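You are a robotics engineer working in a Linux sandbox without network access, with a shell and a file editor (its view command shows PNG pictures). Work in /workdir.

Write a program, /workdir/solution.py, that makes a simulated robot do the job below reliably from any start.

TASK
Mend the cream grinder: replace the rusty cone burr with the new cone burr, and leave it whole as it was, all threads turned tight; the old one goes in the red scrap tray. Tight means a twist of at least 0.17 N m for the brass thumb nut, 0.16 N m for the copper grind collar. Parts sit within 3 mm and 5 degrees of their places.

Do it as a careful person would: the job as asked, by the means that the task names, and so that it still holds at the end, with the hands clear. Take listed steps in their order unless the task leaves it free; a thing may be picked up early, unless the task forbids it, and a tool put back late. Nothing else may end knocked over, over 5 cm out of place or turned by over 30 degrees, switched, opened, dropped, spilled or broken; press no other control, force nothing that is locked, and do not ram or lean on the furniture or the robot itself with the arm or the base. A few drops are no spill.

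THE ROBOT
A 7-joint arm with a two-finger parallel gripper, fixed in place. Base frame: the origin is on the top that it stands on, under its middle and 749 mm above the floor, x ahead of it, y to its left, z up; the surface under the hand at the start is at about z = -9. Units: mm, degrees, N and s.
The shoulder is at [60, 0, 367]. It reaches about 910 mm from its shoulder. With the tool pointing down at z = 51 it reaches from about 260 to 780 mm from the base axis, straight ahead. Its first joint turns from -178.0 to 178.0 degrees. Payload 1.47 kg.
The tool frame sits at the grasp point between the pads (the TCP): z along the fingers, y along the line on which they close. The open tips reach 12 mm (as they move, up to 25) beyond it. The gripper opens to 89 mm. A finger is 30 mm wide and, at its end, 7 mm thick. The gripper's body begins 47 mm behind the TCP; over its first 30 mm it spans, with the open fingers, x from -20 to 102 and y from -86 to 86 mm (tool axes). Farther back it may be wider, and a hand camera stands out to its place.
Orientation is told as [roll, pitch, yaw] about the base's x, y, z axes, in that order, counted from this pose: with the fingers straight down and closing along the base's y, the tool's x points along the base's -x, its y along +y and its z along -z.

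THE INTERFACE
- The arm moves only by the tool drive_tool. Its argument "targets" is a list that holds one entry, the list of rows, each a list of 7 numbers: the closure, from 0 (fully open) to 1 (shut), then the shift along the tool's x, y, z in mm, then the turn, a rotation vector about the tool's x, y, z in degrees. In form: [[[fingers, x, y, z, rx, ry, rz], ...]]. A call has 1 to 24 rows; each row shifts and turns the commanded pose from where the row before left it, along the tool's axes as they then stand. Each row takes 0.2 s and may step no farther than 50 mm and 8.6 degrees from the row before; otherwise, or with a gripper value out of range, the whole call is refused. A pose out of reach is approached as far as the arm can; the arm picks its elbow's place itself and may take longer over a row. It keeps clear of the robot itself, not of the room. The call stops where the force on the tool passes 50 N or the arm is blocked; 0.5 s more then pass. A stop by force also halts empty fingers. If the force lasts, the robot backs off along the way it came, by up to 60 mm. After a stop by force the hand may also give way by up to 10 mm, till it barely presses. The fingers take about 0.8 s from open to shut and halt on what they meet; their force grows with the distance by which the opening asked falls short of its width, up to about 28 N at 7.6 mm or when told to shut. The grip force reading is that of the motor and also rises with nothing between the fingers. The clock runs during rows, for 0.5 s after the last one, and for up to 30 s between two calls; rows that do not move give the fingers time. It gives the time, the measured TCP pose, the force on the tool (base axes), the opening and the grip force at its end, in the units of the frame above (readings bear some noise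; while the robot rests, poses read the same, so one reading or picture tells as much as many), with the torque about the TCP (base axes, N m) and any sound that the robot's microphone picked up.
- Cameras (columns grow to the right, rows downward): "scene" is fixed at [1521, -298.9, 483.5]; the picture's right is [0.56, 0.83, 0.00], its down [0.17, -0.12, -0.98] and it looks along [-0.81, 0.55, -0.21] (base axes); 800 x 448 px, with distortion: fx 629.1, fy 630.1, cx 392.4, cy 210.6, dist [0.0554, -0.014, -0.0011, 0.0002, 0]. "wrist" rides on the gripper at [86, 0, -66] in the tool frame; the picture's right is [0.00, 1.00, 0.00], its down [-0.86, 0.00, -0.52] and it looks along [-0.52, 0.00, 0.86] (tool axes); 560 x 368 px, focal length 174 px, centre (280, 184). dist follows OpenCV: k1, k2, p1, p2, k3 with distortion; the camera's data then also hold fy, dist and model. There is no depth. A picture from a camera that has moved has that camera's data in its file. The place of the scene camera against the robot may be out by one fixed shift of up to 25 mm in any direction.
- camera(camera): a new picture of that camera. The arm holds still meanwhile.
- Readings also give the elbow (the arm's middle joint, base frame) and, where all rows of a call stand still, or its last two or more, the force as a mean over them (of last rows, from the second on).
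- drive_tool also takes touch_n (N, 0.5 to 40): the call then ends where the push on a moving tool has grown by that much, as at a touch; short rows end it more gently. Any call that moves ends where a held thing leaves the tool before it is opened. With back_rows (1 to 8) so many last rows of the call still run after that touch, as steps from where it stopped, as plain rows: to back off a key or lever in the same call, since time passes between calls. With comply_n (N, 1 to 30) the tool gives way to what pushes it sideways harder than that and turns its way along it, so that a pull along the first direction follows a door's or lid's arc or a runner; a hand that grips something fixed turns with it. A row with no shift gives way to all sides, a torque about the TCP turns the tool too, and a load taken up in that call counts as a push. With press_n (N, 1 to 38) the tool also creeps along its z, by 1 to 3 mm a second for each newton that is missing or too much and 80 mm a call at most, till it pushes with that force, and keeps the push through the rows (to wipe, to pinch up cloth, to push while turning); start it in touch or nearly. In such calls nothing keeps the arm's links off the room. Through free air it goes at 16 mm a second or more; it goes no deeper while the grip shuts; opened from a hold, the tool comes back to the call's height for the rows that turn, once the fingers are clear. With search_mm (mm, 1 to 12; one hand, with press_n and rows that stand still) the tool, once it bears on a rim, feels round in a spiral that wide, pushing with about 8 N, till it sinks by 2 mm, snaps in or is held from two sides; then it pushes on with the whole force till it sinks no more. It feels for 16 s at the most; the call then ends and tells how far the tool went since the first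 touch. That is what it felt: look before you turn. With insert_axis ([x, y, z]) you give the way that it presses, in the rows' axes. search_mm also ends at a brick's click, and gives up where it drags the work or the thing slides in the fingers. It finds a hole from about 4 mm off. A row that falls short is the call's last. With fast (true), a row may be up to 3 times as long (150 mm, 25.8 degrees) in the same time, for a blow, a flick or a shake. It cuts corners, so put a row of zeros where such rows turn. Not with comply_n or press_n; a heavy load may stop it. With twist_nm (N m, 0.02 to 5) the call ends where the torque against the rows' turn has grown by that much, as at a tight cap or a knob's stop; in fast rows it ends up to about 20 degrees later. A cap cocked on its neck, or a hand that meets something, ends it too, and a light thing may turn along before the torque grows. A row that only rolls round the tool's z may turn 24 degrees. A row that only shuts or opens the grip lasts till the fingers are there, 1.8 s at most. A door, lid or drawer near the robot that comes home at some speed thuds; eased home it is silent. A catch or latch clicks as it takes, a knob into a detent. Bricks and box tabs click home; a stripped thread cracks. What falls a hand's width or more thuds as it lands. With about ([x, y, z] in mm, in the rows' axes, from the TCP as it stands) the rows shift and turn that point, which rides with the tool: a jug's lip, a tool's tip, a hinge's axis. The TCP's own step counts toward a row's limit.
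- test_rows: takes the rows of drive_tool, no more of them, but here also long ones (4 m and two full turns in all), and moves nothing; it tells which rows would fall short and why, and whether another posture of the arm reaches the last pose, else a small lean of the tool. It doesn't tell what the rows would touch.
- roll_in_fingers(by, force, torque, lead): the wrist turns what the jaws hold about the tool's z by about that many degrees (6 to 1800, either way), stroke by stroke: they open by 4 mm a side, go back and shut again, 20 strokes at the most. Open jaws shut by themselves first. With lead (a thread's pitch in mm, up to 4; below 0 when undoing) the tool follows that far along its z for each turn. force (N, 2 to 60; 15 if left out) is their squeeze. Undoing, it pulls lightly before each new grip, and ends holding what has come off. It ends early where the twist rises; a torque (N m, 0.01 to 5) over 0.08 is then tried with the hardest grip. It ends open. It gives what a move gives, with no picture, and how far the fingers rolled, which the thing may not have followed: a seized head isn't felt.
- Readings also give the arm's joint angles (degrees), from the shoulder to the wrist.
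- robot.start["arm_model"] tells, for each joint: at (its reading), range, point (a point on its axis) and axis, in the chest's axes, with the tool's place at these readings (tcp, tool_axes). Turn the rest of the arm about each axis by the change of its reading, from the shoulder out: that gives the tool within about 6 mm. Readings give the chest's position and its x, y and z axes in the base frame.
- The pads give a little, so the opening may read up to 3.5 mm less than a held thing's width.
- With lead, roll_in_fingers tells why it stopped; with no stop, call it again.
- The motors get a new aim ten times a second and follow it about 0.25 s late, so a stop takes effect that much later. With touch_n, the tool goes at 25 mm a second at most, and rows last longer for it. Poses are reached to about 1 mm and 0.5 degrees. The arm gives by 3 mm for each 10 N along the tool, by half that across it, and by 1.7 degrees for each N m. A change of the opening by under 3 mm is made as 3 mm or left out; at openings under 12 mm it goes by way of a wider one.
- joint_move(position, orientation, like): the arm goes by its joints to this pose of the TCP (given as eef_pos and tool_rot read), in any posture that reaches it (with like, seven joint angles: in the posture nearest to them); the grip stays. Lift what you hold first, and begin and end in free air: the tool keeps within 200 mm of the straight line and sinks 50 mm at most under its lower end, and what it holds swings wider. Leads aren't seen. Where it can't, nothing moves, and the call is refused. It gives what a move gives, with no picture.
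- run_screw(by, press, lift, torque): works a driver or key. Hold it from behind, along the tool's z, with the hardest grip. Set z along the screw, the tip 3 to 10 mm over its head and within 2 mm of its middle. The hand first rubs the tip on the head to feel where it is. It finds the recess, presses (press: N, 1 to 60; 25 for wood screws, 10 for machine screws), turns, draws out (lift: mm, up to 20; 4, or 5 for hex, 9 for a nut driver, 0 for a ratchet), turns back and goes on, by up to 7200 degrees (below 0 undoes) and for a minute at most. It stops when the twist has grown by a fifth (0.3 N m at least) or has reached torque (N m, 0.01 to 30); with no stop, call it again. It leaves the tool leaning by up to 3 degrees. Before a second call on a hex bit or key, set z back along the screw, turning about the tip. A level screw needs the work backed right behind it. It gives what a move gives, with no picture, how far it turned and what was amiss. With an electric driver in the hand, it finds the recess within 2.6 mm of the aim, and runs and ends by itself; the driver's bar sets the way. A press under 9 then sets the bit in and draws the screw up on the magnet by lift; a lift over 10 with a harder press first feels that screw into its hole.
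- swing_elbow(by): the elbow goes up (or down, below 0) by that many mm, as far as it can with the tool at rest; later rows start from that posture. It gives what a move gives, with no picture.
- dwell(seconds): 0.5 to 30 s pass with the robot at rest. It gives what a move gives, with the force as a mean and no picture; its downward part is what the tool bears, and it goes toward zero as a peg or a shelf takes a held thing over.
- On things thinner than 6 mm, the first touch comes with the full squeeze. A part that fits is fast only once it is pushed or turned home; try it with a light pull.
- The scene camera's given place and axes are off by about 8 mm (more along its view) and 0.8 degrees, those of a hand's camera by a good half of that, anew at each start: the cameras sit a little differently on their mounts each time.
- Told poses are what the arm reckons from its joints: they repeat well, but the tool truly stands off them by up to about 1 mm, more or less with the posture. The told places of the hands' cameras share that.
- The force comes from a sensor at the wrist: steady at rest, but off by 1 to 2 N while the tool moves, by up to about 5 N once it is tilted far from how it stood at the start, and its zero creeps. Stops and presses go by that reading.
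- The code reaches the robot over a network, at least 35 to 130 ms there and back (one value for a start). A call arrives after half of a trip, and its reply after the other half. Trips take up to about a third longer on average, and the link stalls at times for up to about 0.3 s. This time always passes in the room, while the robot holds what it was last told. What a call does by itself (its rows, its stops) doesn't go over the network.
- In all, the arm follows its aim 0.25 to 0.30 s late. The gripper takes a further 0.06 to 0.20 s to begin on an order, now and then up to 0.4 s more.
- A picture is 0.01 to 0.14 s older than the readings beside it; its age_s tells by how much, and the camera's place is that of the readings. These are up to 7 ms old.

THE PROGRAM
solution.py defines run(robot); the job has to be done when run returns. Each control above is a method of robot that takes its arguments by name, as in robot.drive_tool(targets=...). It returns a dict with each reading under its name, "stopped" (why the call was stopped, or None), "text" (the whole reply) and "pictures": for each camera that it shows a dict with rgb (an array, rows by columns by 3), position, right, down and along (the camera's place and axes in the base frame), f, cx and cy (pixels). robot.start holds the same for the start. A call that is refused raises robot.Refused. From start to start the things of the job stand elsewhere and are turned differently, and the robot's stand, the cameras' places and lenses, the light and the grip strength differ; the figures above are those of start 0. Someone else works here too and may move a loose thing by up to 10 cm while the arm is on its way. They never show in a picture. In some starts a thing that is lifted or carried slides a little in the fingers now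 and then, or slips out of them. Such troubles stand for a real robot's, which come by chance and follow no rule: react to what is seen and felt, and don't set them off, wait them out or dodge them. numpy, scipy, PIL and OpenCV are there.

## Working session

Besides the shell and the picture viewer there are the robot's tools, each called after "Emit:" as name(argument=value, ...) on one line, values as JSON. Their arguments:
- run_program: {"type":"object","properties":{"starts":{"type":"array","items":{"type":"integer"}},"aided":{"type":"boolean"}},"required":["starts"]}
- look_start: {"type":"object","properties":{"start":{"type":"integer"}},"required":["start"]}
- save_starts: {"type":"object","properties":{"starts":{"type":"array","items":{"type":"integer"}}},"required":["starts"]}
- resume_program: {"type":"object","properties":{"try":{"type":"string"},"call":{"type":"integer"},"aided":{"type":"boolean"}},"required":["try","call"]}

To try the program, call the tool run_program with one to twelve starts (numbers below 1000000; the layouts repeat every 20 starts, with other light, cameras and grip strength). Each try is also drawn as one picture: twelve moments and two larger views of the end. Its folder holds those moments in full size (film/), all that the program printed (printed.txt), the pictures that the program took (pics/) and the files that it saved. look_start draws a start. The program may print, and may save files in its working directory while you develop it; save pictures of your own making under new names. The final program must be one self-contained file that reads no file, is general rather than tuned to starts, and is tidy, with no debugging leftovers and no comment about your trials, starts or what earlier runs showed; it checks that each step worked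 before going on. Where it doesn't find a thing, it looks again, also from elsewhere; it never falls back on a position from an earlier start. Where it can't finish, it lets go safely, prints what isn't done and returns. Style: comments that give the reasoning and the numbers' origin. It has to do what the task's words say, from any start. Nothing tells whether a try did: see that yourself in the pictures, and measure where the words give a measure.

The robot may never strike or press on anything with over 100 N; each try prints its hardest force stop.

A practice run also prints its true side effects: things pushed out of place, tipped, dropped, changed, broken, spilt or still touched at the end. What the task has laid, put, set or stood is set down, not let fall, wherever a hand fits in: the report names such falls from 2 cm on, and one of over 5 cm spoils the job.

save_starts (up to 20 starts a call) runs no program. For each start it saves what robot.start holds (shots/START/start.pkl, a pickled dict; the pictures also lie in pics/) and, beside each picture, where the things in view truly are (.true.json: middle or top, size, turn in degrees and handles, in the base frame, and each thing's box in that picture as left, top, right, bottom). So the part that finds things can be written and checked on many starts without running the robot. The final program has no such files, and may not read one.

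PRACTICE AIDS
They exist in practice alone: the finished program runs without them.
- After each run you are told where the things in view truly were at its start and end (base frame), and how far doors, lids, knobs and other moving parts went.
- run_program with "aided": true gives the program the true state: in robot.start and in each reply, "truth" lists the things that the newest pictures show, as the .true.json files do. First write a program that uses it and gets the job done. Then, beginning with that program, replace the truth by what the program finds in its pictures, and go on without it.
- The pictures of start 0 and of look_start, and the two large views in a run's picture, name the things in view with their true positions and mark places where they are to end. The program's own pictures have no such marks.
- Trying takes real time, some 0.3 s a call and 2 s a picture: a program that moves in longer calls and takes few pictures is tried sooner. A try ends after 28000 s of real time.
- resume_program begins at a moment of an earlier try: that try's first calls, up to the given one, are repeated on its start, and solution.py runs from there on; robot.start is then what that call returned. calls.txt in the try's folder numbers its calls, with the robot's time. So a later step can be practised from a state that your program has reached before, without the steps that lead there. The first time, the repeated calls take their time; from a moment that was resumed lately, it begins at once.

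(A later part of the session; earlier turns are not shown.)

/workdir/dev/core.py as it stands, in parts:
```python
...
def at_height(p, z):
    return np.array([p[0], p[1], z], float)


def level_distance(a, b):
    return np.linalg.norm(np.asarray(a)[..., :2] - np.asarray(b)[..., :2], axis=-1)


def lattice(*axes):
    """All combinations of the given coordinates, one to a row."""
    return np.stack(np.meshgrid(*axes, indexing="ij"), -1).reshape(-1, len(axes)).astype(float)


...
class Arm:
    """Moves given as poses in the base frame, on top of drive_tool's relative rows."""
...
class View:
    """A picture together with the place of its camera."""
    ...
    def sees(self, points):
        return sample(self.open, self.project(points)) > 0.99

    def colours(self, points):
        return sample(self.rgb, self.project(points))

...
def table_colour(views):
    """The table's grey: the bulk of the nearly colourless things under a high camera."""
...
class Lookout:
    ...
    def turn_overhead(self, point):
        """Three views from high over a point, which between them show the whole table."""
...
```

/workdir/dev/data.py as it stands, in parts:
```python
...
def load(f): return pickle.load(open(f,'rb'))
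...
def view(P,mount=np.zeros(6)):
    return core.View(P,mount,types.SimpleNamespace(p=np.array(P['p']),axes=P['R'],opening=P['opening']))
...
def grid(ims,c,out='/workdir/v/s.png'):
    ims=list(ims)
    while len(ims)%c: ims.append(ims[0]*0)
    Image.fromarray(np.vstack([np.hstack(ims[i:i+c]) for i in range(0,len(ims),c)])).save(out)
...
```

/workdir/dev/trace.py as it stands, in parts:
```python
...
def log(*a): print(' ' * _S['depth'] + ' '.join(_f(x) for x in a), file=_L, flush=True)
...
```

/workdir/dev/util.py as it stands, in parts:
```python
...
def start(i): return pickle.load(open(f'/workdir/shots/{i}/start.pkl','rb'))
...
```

```bash
cd /workdir/dev; cat > t_grey.py <<'E'
from core import *; from data import *; import re,sys
def runs():
    best={}
    for d in sorted(glob.glob('/workdir/runs/0*_start*')):
        if len(glob.glob(d+'/p*turn_overhead.pkl'))>=3 and glob.glob(d+'/start.pkl'): best[int(d.split('start')[-1])]=d
    return best
if __name__=='__main__':
    for s,d in sorted(runs().items()):
        fs=sorted(glob.glob(d+'/p*turn_overhead.pkl')); fs=fs[6:9] if s==95 else fs[-3:]
        Ps=[load(f) for f in fs]; vs=[view(P) for P in Ps]; c=at_height(Ps[0]['p'],-6)
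        pts=c+lattice(*[np.arange(-220,221,8)]*2,[0]); pts=pts[level_distance(pts,c)>90]
        t=np.median(np.vstack([v.colours(pts[v.sees(pts)]) for v in vs]),0); g=table_colour(vs)
        print(s,t.round(),g.round(),'rb %.2f gm %.3f'%(np.log(t[0]/t[2]),np.log(t[1]/np.sqrt(t[0]*t[2]))),'' if abs(np.log(g/t)-np.log(g/t).mean()).max()<0.02 else 'OFF')
E
python3 t_grey.py | awk '{printf "%s%s", $0, (NR%2?"   |  ":"\n")}'; ls /workdir/shots | wc -l
```

```text
0 [164. 150. 133.] [165. 151. 134.] rb 0.22 gm 0.018    |  1 [179. 168. 149.] [180. 170. 153.] rb 0.18 gm 0.026 
2 [148. 134. 116.] [147. 134. 118.] rb 0.24 gm 0.020    |  3 [160. 144. 131.] [160. 152. 140.] rb 0.20 gm -0.005 OFF
4 [156. 150. 135.] [155. 151. 137.] rb 0.14 gm 0.032    |  5 [158. 151. 137.] [158. 153. 138.] rb 0.14 gm 0.031 
6 [143. 133. 118.] [143. 134. 119.] rb 0.19 gm 0.026    |  7 [186. 167. 139.] [186. 168. 142.] rb 0.29 gm 0.038 
8 [153. 139. 117.] [154. 149. 133.] rb 0.26 gm 0.035 OFF   |  9 [169. 150. 130.] [168. 151. 131.] rb 0.26 gm 0.011 
10 [202. 186. 163.] [201. 189. 167.] rb 0.21 gm 0.024    |  11 [158. 147. 127.] [161. 152. 133.] rb 0.21 gm 0.035 
12 [152. 138. 123.] [152. 140. 125.] rb 0.21 gm 0.010    |  13 [137. 122. 103.] [138. 129. 108.] rb 0.29 gm 0.030 OFF
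14 [132. 120. 102.] [132. 121. 104.] rb 0.26 gm 0.030    |  15 [169. 159. 141.] [167. 158. 142.] rb 0.18 gm 0.032 
16 [146. 135. 118.] [145. 136. 119.] rb 0.21 gm 0.034    |  17 [163. 151. 132.] [164. 153. 134.] rb 0.22 gm 0.028 
18 [164. 152. 128.] [163. 152. 129.] rb 0.25 gm 0.047    |  19 [175. 159. 137.] [173. 162. 141.] rb 0.24 gm 0.025 OFF
20 [149. 137. 120.] [150. 138. 122.] rb 0.22 gm 0.022    |  21 [167. 155. 136.] [168. 157. 140.] rb 0.20 gm 0.026 
28 [160. 149. 135.] [160. 154. 141.] rb 0.17 gm 0.011 OFF   |  39 [173. 165. 149.] [172. 166. 151.] rb 0.15 gm 0.031 
40 [145. 132. 113.] [145. 133. 115.] rb 0.25 gm 0.029    |  41 [189. 166. 143.] [192. 173. 151.] rb 0.28 gm 0.012 OFF
42 [146. 139. 122.] [148. 142. 126.] rb 0.18 gm 0.036    |  43 [146. 134. 120.] [147. 138. 125.] rb 0.20 gm 0.011 OFF
45 [168. 159. 139.] [167. 161. 142.] rb 0.19 gm 0.039    |  46 [154. 144. 130.] [153. 145. 130.] rb 0.17 gm 0.021 
47 [157. 147. 134.] [157. 150. 139.] rb 0.16 gm 0.012    |  49 [179. 165. 143.] [179. 167. 145.] rb 0.22 gm 0.035 
50 [142. 129. 112.] [143. 135. 118.] rb 0.23 gm 0.021 OFF   |  51 [155. 138. 124.] [159. 144. 133.] rb 0.22 gm -0.004 OFF
52 [156. 144. 127.] [156. 145. 129.] rb 0.21 gm 0.022    |  53 [181. 141. 114.] [178. 147. 119.] rb 0.46 gm -0.015 OFF
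54 [132. 122. 106.] [131. 123. 108.] rb 0.22 gm 0.038    |  55 [162. 147. 125.] [160. 144. 124.] rb 0.26 gm 0.028 
56 [143. 117.  98.] [143. 118.  99.] rb 0.38 gm -0.011    |  57 [119. 109.  93.] [120. 112.  96.] rb 0.25 gm 0.034 
58 [151. 148. 138.] [151. 148. 139.] rb 0.09 gm 0.025    |  59 [157. 148. 136.] [156. 148. 136.] rb 0.15 gm 0.013 
60 [167. 161. 143.] [167. 161. 145.] rb 0.16 gm 0.037    |  61 [147. 132. 114.] [148. 134. 118.] rb 0.26 gm 0.021 
62 [136. 128. 111.] [138. 132. 115.] rb 0.20 gm 0.042    |  63 [126. 116.  99.] [126. 119. 103.] rb 0.24 gm 0.038 
64 [150. 138. 120.] [150. 141. 124.] rb 0.22 gm 0.032    |  65 [142. 130. 116.] [142. 131. 118.] rb 0.21 gm 0.015 
66 [130. 115.  94.] [129. 115.  95.] rb 0.32 gm 0.036    |  67 [181. 166. 142.] [180. 168. 145.] rb 0.24 gm 0.036 
68 [140. 135. 123.] [140. 140. 129.] rb 0.13 gm 0.033 OFF   |  69 [160. 144. 126.] [160. 146. 128.] rb 0.24 gm 0.017 
70 [179. 154. 128.] [180. 162. 138.] rb 0.33 gm 0.019 OFF   |  71 [166. 151. 133.] [170. 157. 140.] rb 0.22 gm 0.020 
72 [193. 176. 150.] [192. 176. 151.] rb 0.26 gm 0.034    |  73 [153. 134. 119.] [151. 139. 124.] rb 0.25 gm -0.007 OFF
74 [144. 137. 129.] [144. 142. 135.] rb 0.11 gm 0.002 OFF   |  75 [154. 146. 130.] [151. 146. 133.] rb 0.17 gm 0.031 
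76 [127. 118. 102.] [128. 119. 104.] rb 0.22 gm 0.037    |  77 [146. 136. 117.] [146. 137. 118.] rb 0.22 gm 0.040 
78 [146. 145. 134.] [147. 147. 137.] rb 0.08 gm 0.038    |  79 [146. 135. 123.] [147. 136. 124.] rb 0.17 gm 0.009 
80 [216. 186. 158.] [215. 186. 160.] rb 0.31 gm 0.003    |  81 [166. 151. 131.] [168. 158. 140.] rb 0.24 gm 0.026 OFF
82 [155. 139. 119.] [155. 141. 120.] rb 0.26 gm 0.027    |  83 [159. 140. 114.] [162. 152. 132.] rb 0.33 gm 0.040 OFF
84 [161. 141. 117.] [161. 143. 121.] rb 0.31 gm 0.030    |  85 [150. 140. 125.] [150. 142. 127.] rb 0.18 gm 0.023 
86 [146. 138. 122.] [146. 138. 123.] rb 0.18 gm 0.033    |  87 [185. 175. 156.] [184. 176. 159.] rb 0.17 gm 0.032 
88 [156. 148. 137.] [155. 151. 142.] rb 0.13 gm 0.014 OFF   |  89 [131. 118. 103.] [131. 119. 105.] rb 0.24 gm 0.016 
90 [168. 148. 128.] [169. 152. 132.] rb 0.27 gm 0.012    |  91 [174. 156. 139.] [180. 167. 150.] rb 0.22 gm 0.006 OFF
92 [172. 156. 137.] [172. 157. 138.] rb 0.23 gm 0.016    |  93 [121. 109.  96.] [121. 114. 101.] rb 0.23 gm 0.010 OFF
94 [171. 156. 132.] [170. 156. 133.] rb 0.26 gm 0.036    |  95 [138. 163. 171.] [185. 187. 143.] rb -0.22 gm 0.059 OFF
96 [139. 122. 102.] [139. 124. 105.] rb 0.31 gm 0.023    |  97 [151. 138. 119.] [151. 139. 121.] rb 0.24 gm 0.032 
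98 [147. 140. 124.] [147. 141. 125.] rb 0.17 gm 0.041    |  99 [161. 151. 129.] [160. 150. 130.] rb 0.23 gm 0.045 
113 [140. 130. 111.] [140. 135. 117.] rb 0.23 gm 0.037 OFF   |  119 [186. 170. 145.] [185. 171. 149.] rb 0.25 gm 0.033 
40
```

Emit:
save_starts(starts=[5000,5001,5002,5003,5004,5005,5006,5007,5008,5009,5010,5011,5012,5013,5014,5015,5016,5017,5018,5019])

```text
shots/5000: start.pkl, pics/000_scene.true.json, pics/000_wrist.true.json
shots/5001: start.pkl, pics/000_scene.true.json, pics/000_wrist.true.json
shots/5002: start.pkl, pics/000_scene.true.json, pics/000_wrist.true.json
shots/5003: start.pkl, pics/000_scene.true.json, pics/000_wrist.true.json
shots/5004: start.pkl, pics/000_scene.true.json, pics/000_wrist.true.json
shots/5005: start.pkl, pics/000_scene.true.json, pics/000_wrist.true.json
shots/5006: start.pkl, pics/000_scene.true.json, pics/000_wrist.true.json
shots/5007: start.pkl, pics/000_scene.true.json, pics/000_wrist.true.json
shots/5008: start.pkl, pics/000_scene.true.json, pics/000_wrist.true.json
shots/5009: start.pkl, pics/000_scene.true.json, pics/000_wrist.true.json
shots/5010: start.pkl, pics/000_scene.true.json, pics/000_wrist.true.json
shots/5011: start.pkl, pics/000_scene.true.json, pics/000_wrist.true.json
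shots/5012: start.pkl, pics/000_scene.true.json, pics/000_wrist.true.json
shots/5013: start.pkl, pics/000_scene.true.json, pics/000_wrist.true.json
shots/5014: start.pkl, pics/000_scene.true.json, pics/000_wrist.true.json
shots/5015: start.pkl, pics/000_scene.true.json, pics/000_wrist.true.json
shots/5016: start.pkl, pics/000_scene.true.json, pics/000_wrist.true.json
shots/5017: start.pkl, pics/000_scene.true.json, pics/000_wrist.true.json
shots/5018: start.pkl, pics/000_scene.true.json, pics/000_wrist.true.json
shots/5019: start.pkl, pics/000_scene.true.json, pics/000_wrist.true.json
```

```bash
cd /workdir/dev; cat src/20_vision.py
```

```text
# ---------------------------------------------------------------- pictures and round shapes

def sample(image, pixels, method=cv2.INTER_LINEAR):
    """The image's values at any array of (column, row) places; zero outside it."""
    flat = pixels.reshape(-1, 2).astype(np.float32)
    padded = np.resize(flat, (len(flat) // 1024 + 1, 1024, 2))
    values = cv2.remap(image, padded, None, method).reshape(-1, *image.shape[2:])
    return values[:len(flat)].reshape(pixels.shape[:-1] + image.shape[2:])


class View:
    """A picture together with the place of its camera."""

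    def __init__(self, picture, mount=np.zeros(6), arm=None):
        self.picture = picture
        self.rgb = np.asarray(picture["rgb"], np.float32)
        self.remount(mount)
        self.open = np.zeros(self.rgb.shape[:2], np.float32)  # 1 where the hand hides nothing
        self.open[2:-2, 2:-2] = 1
        if arm is not None:
            self.mask_hand(arm)
        smooth = cv2.GaussianBlur(self.rgb, (0, 0), 0.6)
        self.dx = cv2.Scharr(smooth, cv2.CV_32F, 1, 0) / 32
        self.dy = cv2.Scharr(smooth, cv2.CV_32F, 0, 1) / 32
        xx, yy, xy = (self.dx ** 2).sum(-1), (self.dy ** 2).sum(-1), (self.dx * self.dy).sum(-1)
        # Most of a picture is plain, so a low quantile of the slopes is its grain.
        self.grain = float(np.sqrt(np.quantile(xx + yy, 0.3))) + 0.4
        # Edge directions as doubled angles, of length 1 wherever the edge is clear.
        # Contrast is left out on purpose: on shiny parts it changes with every view.
        # Only the crest of a slope counts, which leaves out soft shadows.
        slope = np.sqrt(xx + yy)
        crest = np.clip((slope / (cv2.GaussianBlur(slope, (0, 0), 2) + 0.01) - 0.95) / 0.35, 0, 1)
        self.directions = np.dstack([xx - yy, 2 * xy]) * (crest / (xx + yy + (3 * self.grain) ** 2))[..., None]

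    def remount(self, mount):
        """Correct the told place by a shift and a turn in the camera's own axes."""
        told = np.column_stack([self.picture[key] for key in ("right", "down", "along")])
        self.eye = np.asarray(self.picture["position"], float) + told @ mount[:3]
        self.axes = told @ rot(mount[3:])

    def squashed(self, centre, direction, ratio):
        """The same picture, with a camera that shows round things squeezed to this ratio."""
        squeeze = np.eye(3) + (ratio - 1) * np.outer(direction, direction)
        view = copy.copy(self)
        view.eye, view.axes = centre + np.linalg.solve(squeeze, self.eye - centre), squeeze @ self.axes
        return view

    def mask(self, points):
        """Leave out of account what lies behind the hull of these points."""
        points = points[(points - self.eye) @ self.axes[:, 2] > 10]
        if len(points):
            cv2.fillConvexPoly(self.open, cv2.convexHull(np.rint(self.project(points)).astype(np.int32)), 0)

    def drop_border(self, corners):
        """Forget the edges along a known border."""
        if ((corners - self.eye) @ self.axes[:, 2] > 10).all():
            cv2.polylines(self.directions, [np.rint(self.project(corners)).astype(np.int32)], True, (0, 0), 4)

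    def drop_long_edges(self, length, near):
        """Forget straight edges longer than `length` mm (at the point `near`): no small part has them."""
        least = length * self.picture["f"] / np.linalg.norm(near - self.eye)
        lines = cv2.createLineSegmentDetector().detect(self.rgb[..., 0].astype(np.uint8))[0]
        for start, end in np.rint(() if lines is None else lines).astype(int).reshape(-1, 2, 2):
            if np.linalg.norm(end - start) > least:
                cv2.line(self.directions, start.tolist(), end.tolist(), (0, 0), 3)

    def mask_hand(self, arm):
        tip, half = tip_reach(arm.opening), arm.opening / 2
        for side in (-1, 1):
            for front, back, inner, outer in ((0, 14, 0, 8), (11, 46, 0, 16), (44, 72, -1, 45)):
                box = lattice([-16, 16], side * (half + np.array([inner, outer])), [tip - front + 1, tip - back])
                self.mask(arm.p + box @ arm.axes.T)
        self.open[-45:] = 0  # the gripper's body

    def project(self, points):
        cam = self.picture
        local = (points - self.eye) @ self.axes
        depth = np.maximum(local[..., 2], 1e-3)
        x, y = np.clip(local[..., 0] / depth, -9, 9), np.clip(local[..., 1] / depth, -9, 9)
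        if "dist" in cam:
            k1, k2, p1, p2, k3 = cam["dist"]
            r = np.minimum(x * x + y * y, 1.0)  # the polynomial folds back far outside the picture
            gain = 1 + k1 * r + k2 * r ** 2 + k3 * r ** 3
            x, y = (x * gain + 2 * p1 * x * y + p2 * (r + 2 * x * x),
                    y * gain + 2 * p2 * x * y + p1 * (r + 2 * y * y))
        return np.stack([cam["cx"] + cam["f"] * x, cam["cy"] + cam.get("fy", cam["f"]) * y], -1) - 0.5

    def sees(self, points):
        return sample(self.open, self.project(points)) > 0.99

    def colours(self, points):
        return sample(self.rgb, self.project(points))

    def busyness(self, radius, near):
        """For each pixel, how full of edges a patch of that radius (mm, at the point `near`) is."""
        size = 0.6 * radius * self.picture["f"] / np.linalg.norm(near - self.eye)
        return cv2.GaussianBlur(np.linalg.norm(self.directions, axis=-1), (0, 0), size)

    def edge_places(self, points, tangents):
        """Pixels of edge points, and the normals of their edges in the picture."""
        pixels = self.project(points)
        along = unit(self.project(points + 0.1 * tangents) - pixels)
        return pixels, along[..., ::-1] * [1, -1]

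    def follows(self, points, tangents):
        """For each edge point, how well the picture's edges run along it (-1 to 1)."""
        pixels, normals = self.edge_places(points, tangents)
        found, nx, ny = sample(self.directions * self.open[..., None], pixels), normals[..., 0], normals[..., 1]
        return found[..., 0] * (nx * nx - ny * ny) + found[..., 1] * 2 * nx * ny

    def nearest_edges(self, pixels, normals, reach):
        """Where an edge of the right direction lies along each normal, and its weight."""
        steps = np.arange(-reach - 1, reach + 1.01, 0.25)
        places = pixels[:, None] + normals[:, None] * steps[:, None]
        dx, dy = sample(self.dx, places, cv2.INTER_CUBIC), sample(self.dy, places, cv2.INTER_CUBIC)
        nx, ny = normals[:, 0, None, None], normals[:, 1, None, None]
        across = np.linalg.norm(dx * nx + dy * ny, axis=-1)
        clear = np.maximum(across - 1.5 * np.linalg.norm(dy * nx - dx * ny, axis=-1), 0)
        peaks = (across == ndimage.maximum_filter1d(across, 5)) & (abs(steps) <= reach)
        merit = peaks * np.sqrt(clear) * np.exp(-(steps / reach) ** 2)
        index = np.arange(len(pixels)), merit.argmax(1)
        crest = np.maximum(across - 0.7 * across[index][:, None], 1e-6)
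        crest *= abs(steps - steps[index[1], None]) <= 1
        offsets = (crest * steps).sum(1) / crest.sum(1)
        strength = (peaks * clear)[index] ** 2
        return pixels + normals * offsets[:, None], strength / (strength + (3 * self.grain) ** 2)


@dataclass
class Pose:
    """Where a round part is: the middle of its foot and the direction of its axis."""
    foot: np.ndarray
    axis: np.ndarray

    @classmethod
    def upright(cls, foot):
        return cls(np.asarray(foot, float), UP)

    @property
    def tilt(self):
        return angle_between(self.axis, UP)

    def at(self, height):
        return self.foot + height * self.axis

    def frame(self):
        side = unit(np.cross(EY if abs(self.axis[1]) < 0.9 else EX, self.axis))
        return np.column_stack([side, np.cross(self.axis, side), self.axis])

    def seen_from(self, p, axes):
        return Pose((self.foot - p) @ axes, self.axis @ axes)

    def carried_by(self, p, axes):
        return Pose(p + axes @ self.foot, axes @ self.axis)


class Shape:
    """A solid of revolution: closed profiles of (radius, height), and the rims that show as edges."""

    CELL = 0.25

    def __init__(self, profiles, rims, fluted=False):
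        self.fluted = fluted
        self.profiles = [np.array(profile, float) for profile in profiles]
        self.rims = np.array(rims, float)
        self.corners = np.vstack(self.profiles)
        self.radius, self.height = self.corners.max(0)
        self.solid = np.zeros((int(self.height / self.CELL) + 5, int(self.radius / self.CELL) + 3), np.uint8)
        for profile in self.profiles:
            cv2.fillPoly(self.solid, [np.rint(profile / self.CELL + [0, 2]).astype(np.int32)], 1)
        self.solid = cv2.erode(self.solid, np.ones((3, 3), np.uint8))

    def contains(self, points):
        """Which of these points, given in the shape's own frame, lie inside its body."""
        rows = np.rint(points[..., 2] / self.CELL + 2).astype(int).clip(0, self.solid.shape[0] - 1)
        columns = np.rint(np.hypot(points[..., 0], points[..., 1]) / self.CELL).astype(int)
        return self.solid[rows, columns.clip(0, self.solid.shape[1] - 1)] > 0

    def hides(self, pose, points, eye):
        rays = points[:, None] + unit(eye - points)[:, None] * np.arange(0.7, 70, 0.9)[:, None]
        return self.contains((rays - pose.foot) @ pose.frame()).any(1)

    def outline(self, pose, eye, spacing=1.2, around=(), flutes=False):
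        """Points and tangents of the edges that show from `eye`, past the (shape, pose) pairs `around`."""
        frame = pose.frame()
        local_eye = (eye - pose.foot) @ frame
        points, tangents = [], []
        for radius, height in self.rims:
            angles = np.linspace(0, 360, max(int(2 * np.pi * radius / spacing), 16), endpoint=False)
            points.append(radius * compass(angles) + height * UP)
            tangents.append(compass(angles + 90))
        for profile in self.profiles:
            # Profiles run up their outer side, and only that has a silhouette.
            for (r0, h0), (r1, h1) in zip(profile, profile[1:]):
                slope = (r1 - r0) / max(h1 - h0, 1e-6)
                cosine = (r0 + slope * (local_eye[2] - h0)) / max(np.hypot(*local_eye[:2]), 1e-6)
                if h1 - h0 < 3 or abs(cosine) > 0.9:
                    continue
                rises = np.arange(spacing / 2, h1 - h0, spacing)[:, None]
                # Flutes show as streaks anywhere between the two silhouettes.
                for side in np.linspace(-1, 1, 7 if flutes else 2):
                    out = compass(bearing(local_eye) + side * np.degrees(np.arccos(cosine)))
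                    points.append((r0 + slope * rises) * out + (h0 + rises) * UP)
                    tangents.append(np.tile(unit(slope * out + UP), (len(rises), 1)))
        points, tangents = np.vstack(points), np.vstack(tangents)
        # Points crowd where an edge runs toward the eye, so they are thinned out there.
        lengths = np.linalg.norm(np.cross(tangents, unit(points - local_eye)), axis=1)
        kept = np.diff(np.floor(np.cumsum(lengths)), prepend=-1) > 0
        points, tangents = pose.foot + points[kept] @ frame.T, tangents[kept] @ frame.T
        hidden = np.any([shape.hides(place, points, eye) for shape, place in ((self, pose), *around)], 0)
        return points[~hidden], tangents[~hidden]

    def shows_through(self, pose, views, shape, place):
        """How well those edges of another shape show (0 to 1) that this one should be hiding."""
        found = []
        for view in views:
            points, tangents = shape.outline(place, view.eye)
            hidden = self.hides(pose, points, view.eye) & view.sees(points)
            found += view.follows(points, tangents)[hidden].tolist()
        return max(sum(found), 0) / max(len(found), 20)

    def surface(self, pose):
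        """Points on the rims of the whole profile, which span the part's hull."""
        rings = self.corners[:, :1, None] * compass(np.arange(0, 360, 20)) + self.corners[:, 1:, None] * UP
        return pose.foot + rings.reshape(-1, 3) @ pose.frame().T

    def agreement(self, pose, views, shifts=np.zeros((1, 3)), blur=0.0, around=()):
        """How well the pictures' edges follow the outline (0 to 1), for each shift of the pose."""
        total, count = np.zeros(len(shifts)), np.zeros(len(shifts))
        expected = 0
        for view in views:
            points, tangents = self.outline(pose, view.eye, 1.2 + 1.5 * blur, around, self.fluted)
            nx, ny = view.edge_places(points, tangents)[1].T
            field = cv2.GaussianBlur(view.directions, (0, 0), blur) if blur else view.directions
            field = np.dstack([field * view.open[..., None], view.open])
            found = sample(field, view.project(points + shifts[:, None]))
            total += found[..., 0] @ (nx * nx - ny * ny) + found[..., 1] @ (2 * nx * ny)
            count += found[..., 2].sum(1)
            expected += len(points)
        # Streaks cover only some of a fluted surface, so less is asked of it.
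        return (1.5 if self.fluted else 1) * total / np.maximum(count, 0.6 * expected + 1)

    def matches(self, pose, view, reach, around=()):
        """Outline points paired with the edges found near them: (points, normals, pixels, weights)."""
        points, tangents = self.outline(pose, view.eye, around=around)
        seen = view.sees(points)
        if not seen.any():
            return points[seen], np.zeros((0, 2)), np.zeros((0, 2)), np.zeros(0)
        pixels, normals = view.edge_places(points[seen], tangents[seen])
        return (points[seen], normals, *view.nearest_edges(pixels, normals, reach))

    def refine(self, pose, views, shifts, turns=(), around=(), reaches=(2.5, 2, 1.5, 1.25)):
        """Fit the pose to the edges. It may change by about the given shift and turn vectors."""
        shifts, turns = np.reshape(shifts, (-1, 3)), np.reshape(turns, (-1, 3))
        start, middle = pose, pose.at(self.height / 2)

        def motion(amounts):
            turn = rot(amounts[len(shifts):] @ turns)
            return middle + amounts[:len(shifts)] @ shifts - turn @ middle, turn

        amounts = np.zeros(len(shifts) + len(turns))
        for reach in reaches:
            shift, turn = motion(amounts)
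            pairs = [self.matches(start.carried_by(shift, turn), view, reach, around) for view in views]
            pairs = [((points - shift) @ turn, *rest) for points, *rest in pairs]

            def errors(trial):
                shift, turn = motion(trial)
                return np.concatenate([trial] + [edge_errors(view, points @ turn.T + shift, *rest, reach)
                                                 for view, (points, *rest) in zip(views, pairs)])

            amounts = least_squares(errors, amounts, max_nfev=12).x
        return start.carried_by(*motion(amounts))


def stacked(pieces):
    """One shape made of (shape, rise) pieces on a common axis."""
    return Shape([profile + [0, rise] for shape, rise in pieces for profile in shape.profiles],
                 np.vstack([shape.rims + [0, rise] for shape, rise in pieces]))


def edge_errors(view, points, normals, pixels, weights, reach):
    """Distances of points from their edges, flattened so that wrong pairs count little."""
    scale = reach / 3.5
    gaps = ((view.project(points) - pixels) * normals).sum(1) / scale
    return np.sign(gaps) * scale * np.sqrt(weights * np.log1p(gaps ** 2))


def calibrate(shape, pose, height_error, views):
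    """How the hand camera sits on its mount, from views of one upright part from all sides.

    Each view on its own puts the part a little elsewhere; the right mount makes them agree.
    """
    found = []
    for view in views:
        across = np.arange(-26, 26.1, 1.3)
        towards = [view.axes[:, 0], view.axes[:, 1], unit(pose.foot - view.eye)]
        shifts = lattice(across, across, np.arange(-20, 21, 4)) @ towards
        shift = shifts[shape.agreement(pose, [view], shifts, blur=1.0).argmax()]
        found.append(Pose.upright(pose.foot + shift))
    guess = np.r_[np.zeros(6), pose.foot]
    spread = np.array([4, 4, 6, 0.5, 0.5, 0.5, 99, 99, height_error])  # mount as the robot's notes give it
    best = guess
    for reaches in ((2.5, 1.5), (1.5,), (1.25,)):
        found = [shape.refine(each, [view], 2 * np.eye(3), reaches=reaches) for view, each in zip(views, found)]
        pairs = [shape.matches(each, view, 1.25) for view, each in zip(views, found)]

        def errors(trial):
            parts = [3 * (trial - guess) / spread]
            for view, each, (points, *rest) in zip(views, found, pairs):
                view.remount(trial[:6])
                parts.append(edge_errors(view, points - each.foot + trial[6:], *rest, 6))
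            return np.concatenate(parts)

        best = least_squares(errors, best).x
        for view in views:
            view.remount(best[:6])
        found = [Pose.upright(best[6:])] * len(views)
    return best[:6], found[0]
```

Emit:
save_starts(starts=[5020,5021,5022,5023,5024,5025,5026,5027,5028,5029,5030,5031,5032,5033,5034,5035,5036,5037,5038,5039])

```text
shots/5020: start.pkl, pics/000_scene.true.json, pics/000_wrist.true.json
shots/5021: start.pkl, pics/000_scene.true.json, pics/000_wrist.true.json
shots/5022: start.pkl, pics/000_scene.true.json, pics/000_wrist.true.json
shots/5023: start.pkl, pics/000_scene.true.json, pics/000_wrist.true.json
shots/5024: start.pkl, pics/000_scene.true.json, pics/000_wrist.true.json
shots/5025: start.pkl, pics/000_scene.true.json, pics/000_wrist.true.json
shots/5026: start.pkl, pics/000_scene.true.json, pics/000_wrist.true.json
shots/5027: start.pkl, pics/000_scene.true.json, pics/000_wrist.true.json
shots/5028: start.pkl, pics/000_scene.true.json, pics/000_wrist.true.json
shots/5029: start.pkl, pics/000_scene.true.json, pics/000_wrist.true.json
shots/5030: start.pkl, pics/000_scene.true.json, pics/000_wrist.true.json
shots/5031: start.pkl, pics/000_scene.true.json, pics/000_wrist.true.json
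shots/5032: start.pkl, pics/000_scene.true.json, pics/000_wrist.true.json
shots/5033: start.pkl, pics/000_scene.true.json, pics/000_wrist.true.json
shots/5034: start.pkl, pics/000_scene.true.json, pics/000_wrist.true.json
shots/5035: start.pkl, pics/000_scene.true.json, pics/000_wrist.true.json
shots/5036: start.pkl, pics/000_scene.true.json, pics/000_wrist.true.json
shots/5037: start.pkl, pics/000_scene.true.json, pics/000_wrist.true.json
shots/5038: start.pkl, pics/000_scene.true.json, pics/000_wrist.true.json
shots/5039: start.pkl, pics/000_scene.true.json, pics/000_wrist.true.json
```

Emit:
save_starts(starts=[5040,5041,5042,5043,5044,5045,5046,5047,5048,5049,5050,5051,5052,5053,5054,5055,5056,5057,5058,5059])

```text
shots/5040: start.pkl, pics/000_scene.true.json, pics/000_wrist.true.json
shots/5041: start.pkl, pics/000_scene.true.json, pics/000_wrist.true.json
shots/5042: start.pkl, pics/000_scene.true.json, pics/000_wrist.true.json
shots/5043: start.pkl, pics/000_scene.true.json, pics/000_wrist.true.json
shots/5044: start.pkl, pics/000_scene.true.json, pics/000_wrist.true.json
shots/5045: start.pkl, pics/000_scene.true.json, pics/000_wrist.true.json
shots/5046: start.pkl, pics/000_scene.true.json, pics/000_wrist.true.json
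shots/5047: start.pkl, pics/000_scene.true.json, pics/000_wrist.true.json
shots/5048: start.pkl, pics/000_scene.true.json, pics/000_wrist.true.json
shots/5049: start.pkl, pics/000_scene.true.json, pics/000_wrist.true.json
shots/5050: start.pkl, pics/000_scene.true.json, pics/000_wrist.true.json
shots/5051: start.pkl, pics/000_scene.true.json, pics/000_wrist.true.json
shots/5052: start.pkl, pics/000_scene.true.json, pics/000_wrist.true.json
shots/5053: start.pkl, pics/000_scene.true.json, pics/000_wrist.true.json
shots/5054: start.pkl, pics/000_scene.true.json, pics/000_wrist.true.json
shots/5055: start.pkl, pics/000_scene.true.json, pics/000_wrist.true.json
shots/5056: start.pkl, pics/000_scene.true.json, pics/000_wrist.true.json
shots/5057: start.pkl, pics/000_scene.true.json, pics/000_wrist.true.json
shots/5058: start.pkl, pics/000_scene.true.json, pics/000_wrist.true.json
shots/5059: start.pkl, pics/000_scene.true.json, pics/000_wrist.true.json
```

Emit:
save_starts(starts=[5060,5061,5062,5063,5064,5065,5066,5067,5068,5069,5070,5071,5072,5073,5074,5075,5076,5077,5078,5079])

```text
shots/5060: start.pkl, pics/000_scene.true.json, pics/000_wrist.true.json
shots/5061: start.pkl, pics/000_scene.true.json, pics/000_wrist.true.json
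shots/5062: start.pkl, pics/000_scene.true.json, pics/000_wrist.true.json
shots/5063: start.pkl, pics/000_scene.true.json, pics/000_wrist.true.json
shots/5064: start.pkl, pics/000_scene.true.json, pics/000_wrist.true.json
shots/5065: start.pkl, pics/000_scene.true.json, pics/000_wrist.true.json
shots/5066: start.pkl, pics/000_scene.true.json, pics/000_wrist.true.json
shots/5067: start.pkl, pics/000_scene.true.json, pics/000_wrist.true.json
shots/5068: start.pkl, pics/000_scene.true.json, pics/000_wrist.true.json
shots/5069: start.pkl, pics/000_scene.true.json, pics/000_wrist.true.json
shots/5070: start.pkl, pics/000_scene.true.json, pics/000_wrist.true.json
shots/5071: start.pkl, pics/000_scene.true.json, pics/000_wrist.true.json
shots/5072: start.pkl, pics/000_scene.true.json, pics/000_wrist.true.json
shots/5073: start.pkl, pics/000_scene.true.json, pics/000_wrist.true.json
shots/5074: start.pkl, pics/000_scene.true.json, pics/000_wrist.true.json
shots/5075: start.pkl, pics/000_scene.true.json, pics/000_wrist.true.json
shots/5076: start.pkl, pics/000_scene.true.json, pics/000_wrist.true.json
shots/5077: start.pkl, pics/000_scene.true.json, pics/000_wrist.true.json
shots/5078: start.pkl, pics/000_scene.true.json, pics/000_wrist.true.json
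shots/5079: start.pkl, pics/000_scene.true.json, pics/000_wrist.true.json
```

Emit:
save_starts(starts=[5080,5081,5082,5083,5084,5085,5086,5087,5088,5089,5090,5091,5092,5093,5094,5095,5096,5097,5098,5099])

```text
shots/5080: start.pkl, pics/000_scene.true.json, pics/000_wrist.true.json
shots/5081: start.pkl, pics/000_scene.true.json, pics/000_wrist.true.json
shots/5082: start.pkl, pics/000_scene.true.json, pics/000_wrist.true.json
shots/5083: start.pkl, pics/000_scene.true.json, pics/000_wrist.true.json
shots/5084: start.pkl, pics/000_scene.true.json, pics/000_wrist.true.json
shots/5085: start.pkl, pics/000_scene.true.json, pics/000_wrist.true.json
shots/5086: start.pkl, pics/000_scene.true.json, pics/000_wrist.true.json
shots/5087: start.pkl, pics/000_scene.true.json, pics/000_wrist.true.json
shots/5088: start.pkl, pics/000_scene.true.json, pics/000_wrist.true.json
shots/5089: start.pkl, pics/000_scene.true.json, pics/000_wrist.true.json
shots/5090: start.pkl, pics/000_scene.true.json, pics/000_wrist.true.json
shots/5091: start.pkl, pics/000_scene.true.json, pics/000_wrist.true.json
shots/5092: start.pkl, pics/000_scene.true.json, pics/000_wrist.true.json
shots/5093: start.pkl, pics/000_scene.true.json, pics/000_wrist.true.json
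shots/5094: start.pkl, pics/000_scene.true.json, pics/000_wrist.true.json
shots/5095: start.pkl, pics/000_scene.true.json, pics/000_wrist.true.json
shots/5096: start.pkl, pics/000_scene.true.json, pics/000_wrist.true.json
shots/5097: start.pkl, pics/000_scene.true.json, pics/000_wrist.true.json
shots/5098: start.pkl, pics/000_scene.true.json, pics/000_wrist.true.json
shots/5099: start.pkl, pics/000_scene.true.json, pics/000_wrist.true.json
```

Emit:
save_starts(starts=[5100,5101,5102,5103,5104,5105,5106,5107,5108,5109,5110,5111,5112,5113,5114,5115,5116,5117,5118,5119])

```text
shots/5100: start.pkl, pics/000_scene.true.json, pics/000_wrist.true.json
shots/5101: start.pkl, pics/000_scene.true.json, pics/000_wrist.true.json
shots/5102: start.pkl, pics/000_scene.true.json, pics/000_wrist.true.json
shots/5103: start.pkl, pics/000_scene.true.json, pics/000_wrist.true.json
shots/5104: start.pkl, pics/000_scene.true.json, pics/000_wrist.true.json
shots/5105: start.pkl, pics/000_scene.true.json, pics/000_wrist.true.json
shots/5106: start.pkl, pics/000_scene.true.json, pics/000_wrist.true.json
shots/5107: start.pkl, pics/000_scene.true.json, pics/000_wrist.true.json
shots/5108: start.pkl, pics/000_scene.true.json, pics/000_wrist.true.json
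shots/5109: start.pkl, pics/000_scene.true.json, pics/000_wrist.true.json
shots/5110: start.pkl, pics/000_scene.true.json, pics/000_wrist.true.json
shots/5111: start.pkl, pics/000_scene.true.json, pics/000_wrist.true.json
shots/5112: start.pkl, pics/000_scene.true.json, pics/000_wrist.true.json
shots/5113: start.pkl, pics/000_scene.true.json, pics/000_wrist.true.json
shots/5114: start.pkl, pics/000_scene.true.json, pics/000_wrist.true.json
shots/5115: start.pkl, pics/000_scene.true.json, pics/000_wrist.true.json
shots/5116: start.pkl, pics/000_scene.true.json, pics/000_wrist.true.json
shots/5117: start.pkl, pics/000_scene.true.json, pics/000_wrist.true.json
shots/5118: start.pkl, pics/000_scene.true.json, pics/000_wrist.true.json
shots/5119: start.pkl, pics/000_scene.true.json, pics/000_wrist.true.json
```

Emit:
save_starts(starts=[5120,5121,5122,5123,5124,5125,5126,5127,5128,5129,5130,5131,5132,5133,5134,5135,5136,5137,5138,5139])

```text
shots/5120: start.pkl, pics/000_scene.true.json, pics/000_wrist.true.json
shots/5121: start.pkl, pics/000_scene.true.json, pics/000_wrist.true.json
shots/5122: start.pkl, pics/000_scene.true.json, pics/000_wrist.true.json
shots/5123: start.pkl, pics/000_scene.true.json, pics/000_wrist.true.json
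shots/5124: start.pkl, pics/000_scene.true.json, pics/000_wrist.true.json
shots/5125: start.pkl, pics/000_scene.true.json, pics/000_wrist.true.json
shots/5126: start.pkl, pics/000_scene.true.json, pics/000_wrist.true.json
shots/5127: start.pkl, pics/000_scene.true.json, pics/000_wrist.true.json
shots/5128: start.pkl, pics/000_scene.true.json, pics/000_wrist.true.json
shots/5129: start.pkl, pics/000_scene.true.json, pics/000_wrist.true.json
shots/5130: start.pkl, pics/000_scene.true.json, pics/000_wrist.true.json
shots/5131: start.pkl, pics/000_scene.true.json, pics/000_wrist.true.json
shots/5132: start.pkl, pics/000_scene.true.json, pics/000_wrist.true.json
shots/5133: start.pkl, pics/000_scene.true.json, pics/000_wrist.true.json
shots/5134: start.pkl, pics/000_scene.true.json, pics/000_wrist.true.json
shots/5135: start.pkl, pics/000_scene.true.json, pics/000_wrist.true.json
shots/5136: start.pkl, pics/000_scene.true.json, pics/000_wrist.true.json
shots/5137: start.pkl, pics/000_scene.true.json, pics/000_wrist.true.json
shots/5138: start.pkl, pics/000_scene.true.json, pics/000_wrist.true.json
shots/5139: start.pkl, pics/000_scene.true.json, pics/000_wrist.true.json
```

Emit:
save_starts(starts=[5140,5141,5142,5143,5144,5145,5146,5147,5148,5149,5150,5151,5152,5153,5154,5155,5156,5157,5158,5159])

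```text
shots/5140: start.pkl, pics/000_scene.true.json, pics/000_wrist.true.json
shots/5141: start.pkl, pics/000_scene.true.json, pics/000_wrist.true.json
shots/5142: start.pkl, pics/000_scene.true.json, pics/000_wrist.true.json
shots/5143: start.pkl, pics/000_scene.true.json, pics/000_wrist.true.json
shots/5144: start.pkl, pics/000_scene.true.json, pics/000_wrist.true.json
shots/5145: start.pkl, pics/000_scene.true.json, pics/000_wrist.true.json
shots/5146: start.pkl, pics/000_scene.true.json, pics/000_wrist.true.json
shots/5147: start.pkl, pics/000_scene.true.json, pics/000_wrist.true.json
shots/5148: start.pkl, pics/000_scene.true.json, pics/000_wrist.true.json
shots/5149: start.pkl, pics/000_scene.true.json, pics/000_wrist.true.json
shots/5150: start.pkl, pics/000_scene.true.json, pics/000_wrist.true.json
shots/5151: start.pkl, pics/000_scene.true.json, pics/000_wrist.true.json
shots/5152: start.pkl, pics/000_scene.true.json, pics/000_wrist.true.json
shots/5153: start.pkl, pics/000_scene.true.json, pics/000_wrist.true.json
shots/5154: start.pkl, pics/000_scene.true.json, pics/000_wrist.true.json
shots/5155: start.pkl, pics/000_scene.true.json, pics/000_wrist.true.json
shots/5156: start.pkl, pics/000_scene.true.json, pics/000_wrist.true.json
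shots/5157: start.pkl, pics/000_scene.true.json, pics/000_wrist.true.json
shots/5158: start.pkl, pics/000_scene.true.json, pics/000_wrist.true.json
shots/5159: start.pkl, pics/000_scene.true.json, pics/000_wrist.true.json
```

```bash
cd /workdir/dev; cat > t_cams.py <<'E'
from core import *; from data import *; import os,json
rows=[]
for d in sorted(glob.glob('/workdir/shots/5???')):
    st=load(d+'/start.pkl'); arm=Arm(types.SimpleNamespace(start=st)); v=View(st['pictures']['wrist'],arm=arm)
    T=json.load(open(d+'/pics/000_scene.true.json')); T=T if isinstance(T,list) else T.get('things',T)
    c=at_height(arm.p,-6); pts=c+lattice(*[np.arange(-120,121,8)]*2,[0]); ok=v.sees(pts)
    t=np.median(v.colours(pts[ok]),0); sl=np.sqrt((v.dx**2+v.dy**2).sum(-1)); g=v.rgb.mean(-1)
    sharp=np.quantile(np.hypot(*np.gradient(g)),0.995)/np.quantile(np.hypot(*np.gradient(cv2.GaussianBlur(g,(0,0),1.5))),0.995)
    rows.append((int(d.split('/')[-1]),t.mean(),np.log(t[0]/t[2]),np.log(t[1]/np.sqrt(t[0]*t[2])),v.grain/t.mean()*100,sharp,(v.rgb.max(-1)>252).mean()*100,v.picture['f']))
R=np.array(rows); np.save('cams.npy',R)
for k,n in enumerate('bright rb gm grain sharp clip f'.split(),1):
    o=np.argsort(R[:,k]); print(n,'median %.3f'%np.median(R[:,k]),'| low',*['%d:%.3g'%tuple(R[i,[0,k]]) for i in o[:5]],'| high',*['%d:%.3g'%tuple(R[i,[0,k]]) for i in o[-5:]])
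E
python3 t_cams.py
```

```text
bright median 146.049 | low 5154:98.2 5038:101 5074:103 5150:105 5005:105 | high 5012:187 5040:189 5092:190 5100:198 5157:206
rb median 0.203 | low 5069:-0.045 5070:0.0407 5055:0.0549 5144:0.073 5098:0.081 | high 5029:0.36 5120:0.362 5013:0.365 5083:0.37 5063:0.381
gm median 0.021 | low 5074:-0.0399 5029:-0.0283 5100:-0.0214 5120:-0.0181 5010:-0.0163 | high 5102:0.0496 5122:0.0518 5036:0.0525 5116:0.058 5086:0.111
grain median 1.386 | low 5157:0.961 5017:0.976 5079:0.984 5014:0.993 5046:1.02 | high 5076:2.18 5154:2.21 5036:2.29 5056:2.42 5029:2.49
sharp median 2.166 | low 5004:1.51 5061:1.54 5111:1.57 5070:1.58 5021:1.6 | high 5152:3.04 5149:3.09 5123:3.11 5039:3.11 5038:3.12
clip median 0.948 | low 5005:0 5030:0 5028:0 5018:0 5029:0 | high 5065:9.91 5040:10.1 5098:10.6 5146:11.2 5100:13.1
f median 173.700 | low 5000:174 5001:174 5002:174 5003:174 5004:174 | high 5155:174 5156:174 5157:174 5158:174 5159:174
```

```bash
cd /workdir/dev; python3 - <<'E'
from data import *
ims=[]
for s in (5154,5157,5069,5063,5074,5086,5029,5004,5100):
    im=np.array(load(f'/workdir/shots/{s}/start.pkl')['pictures']['wrist']['rgb']).copy(); cv2.putText(im,str(s),(5,25),0,0.8,(255,255,0),2); ims.append(im)
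grid(ims,3)
E
```

```text
(no output)
```

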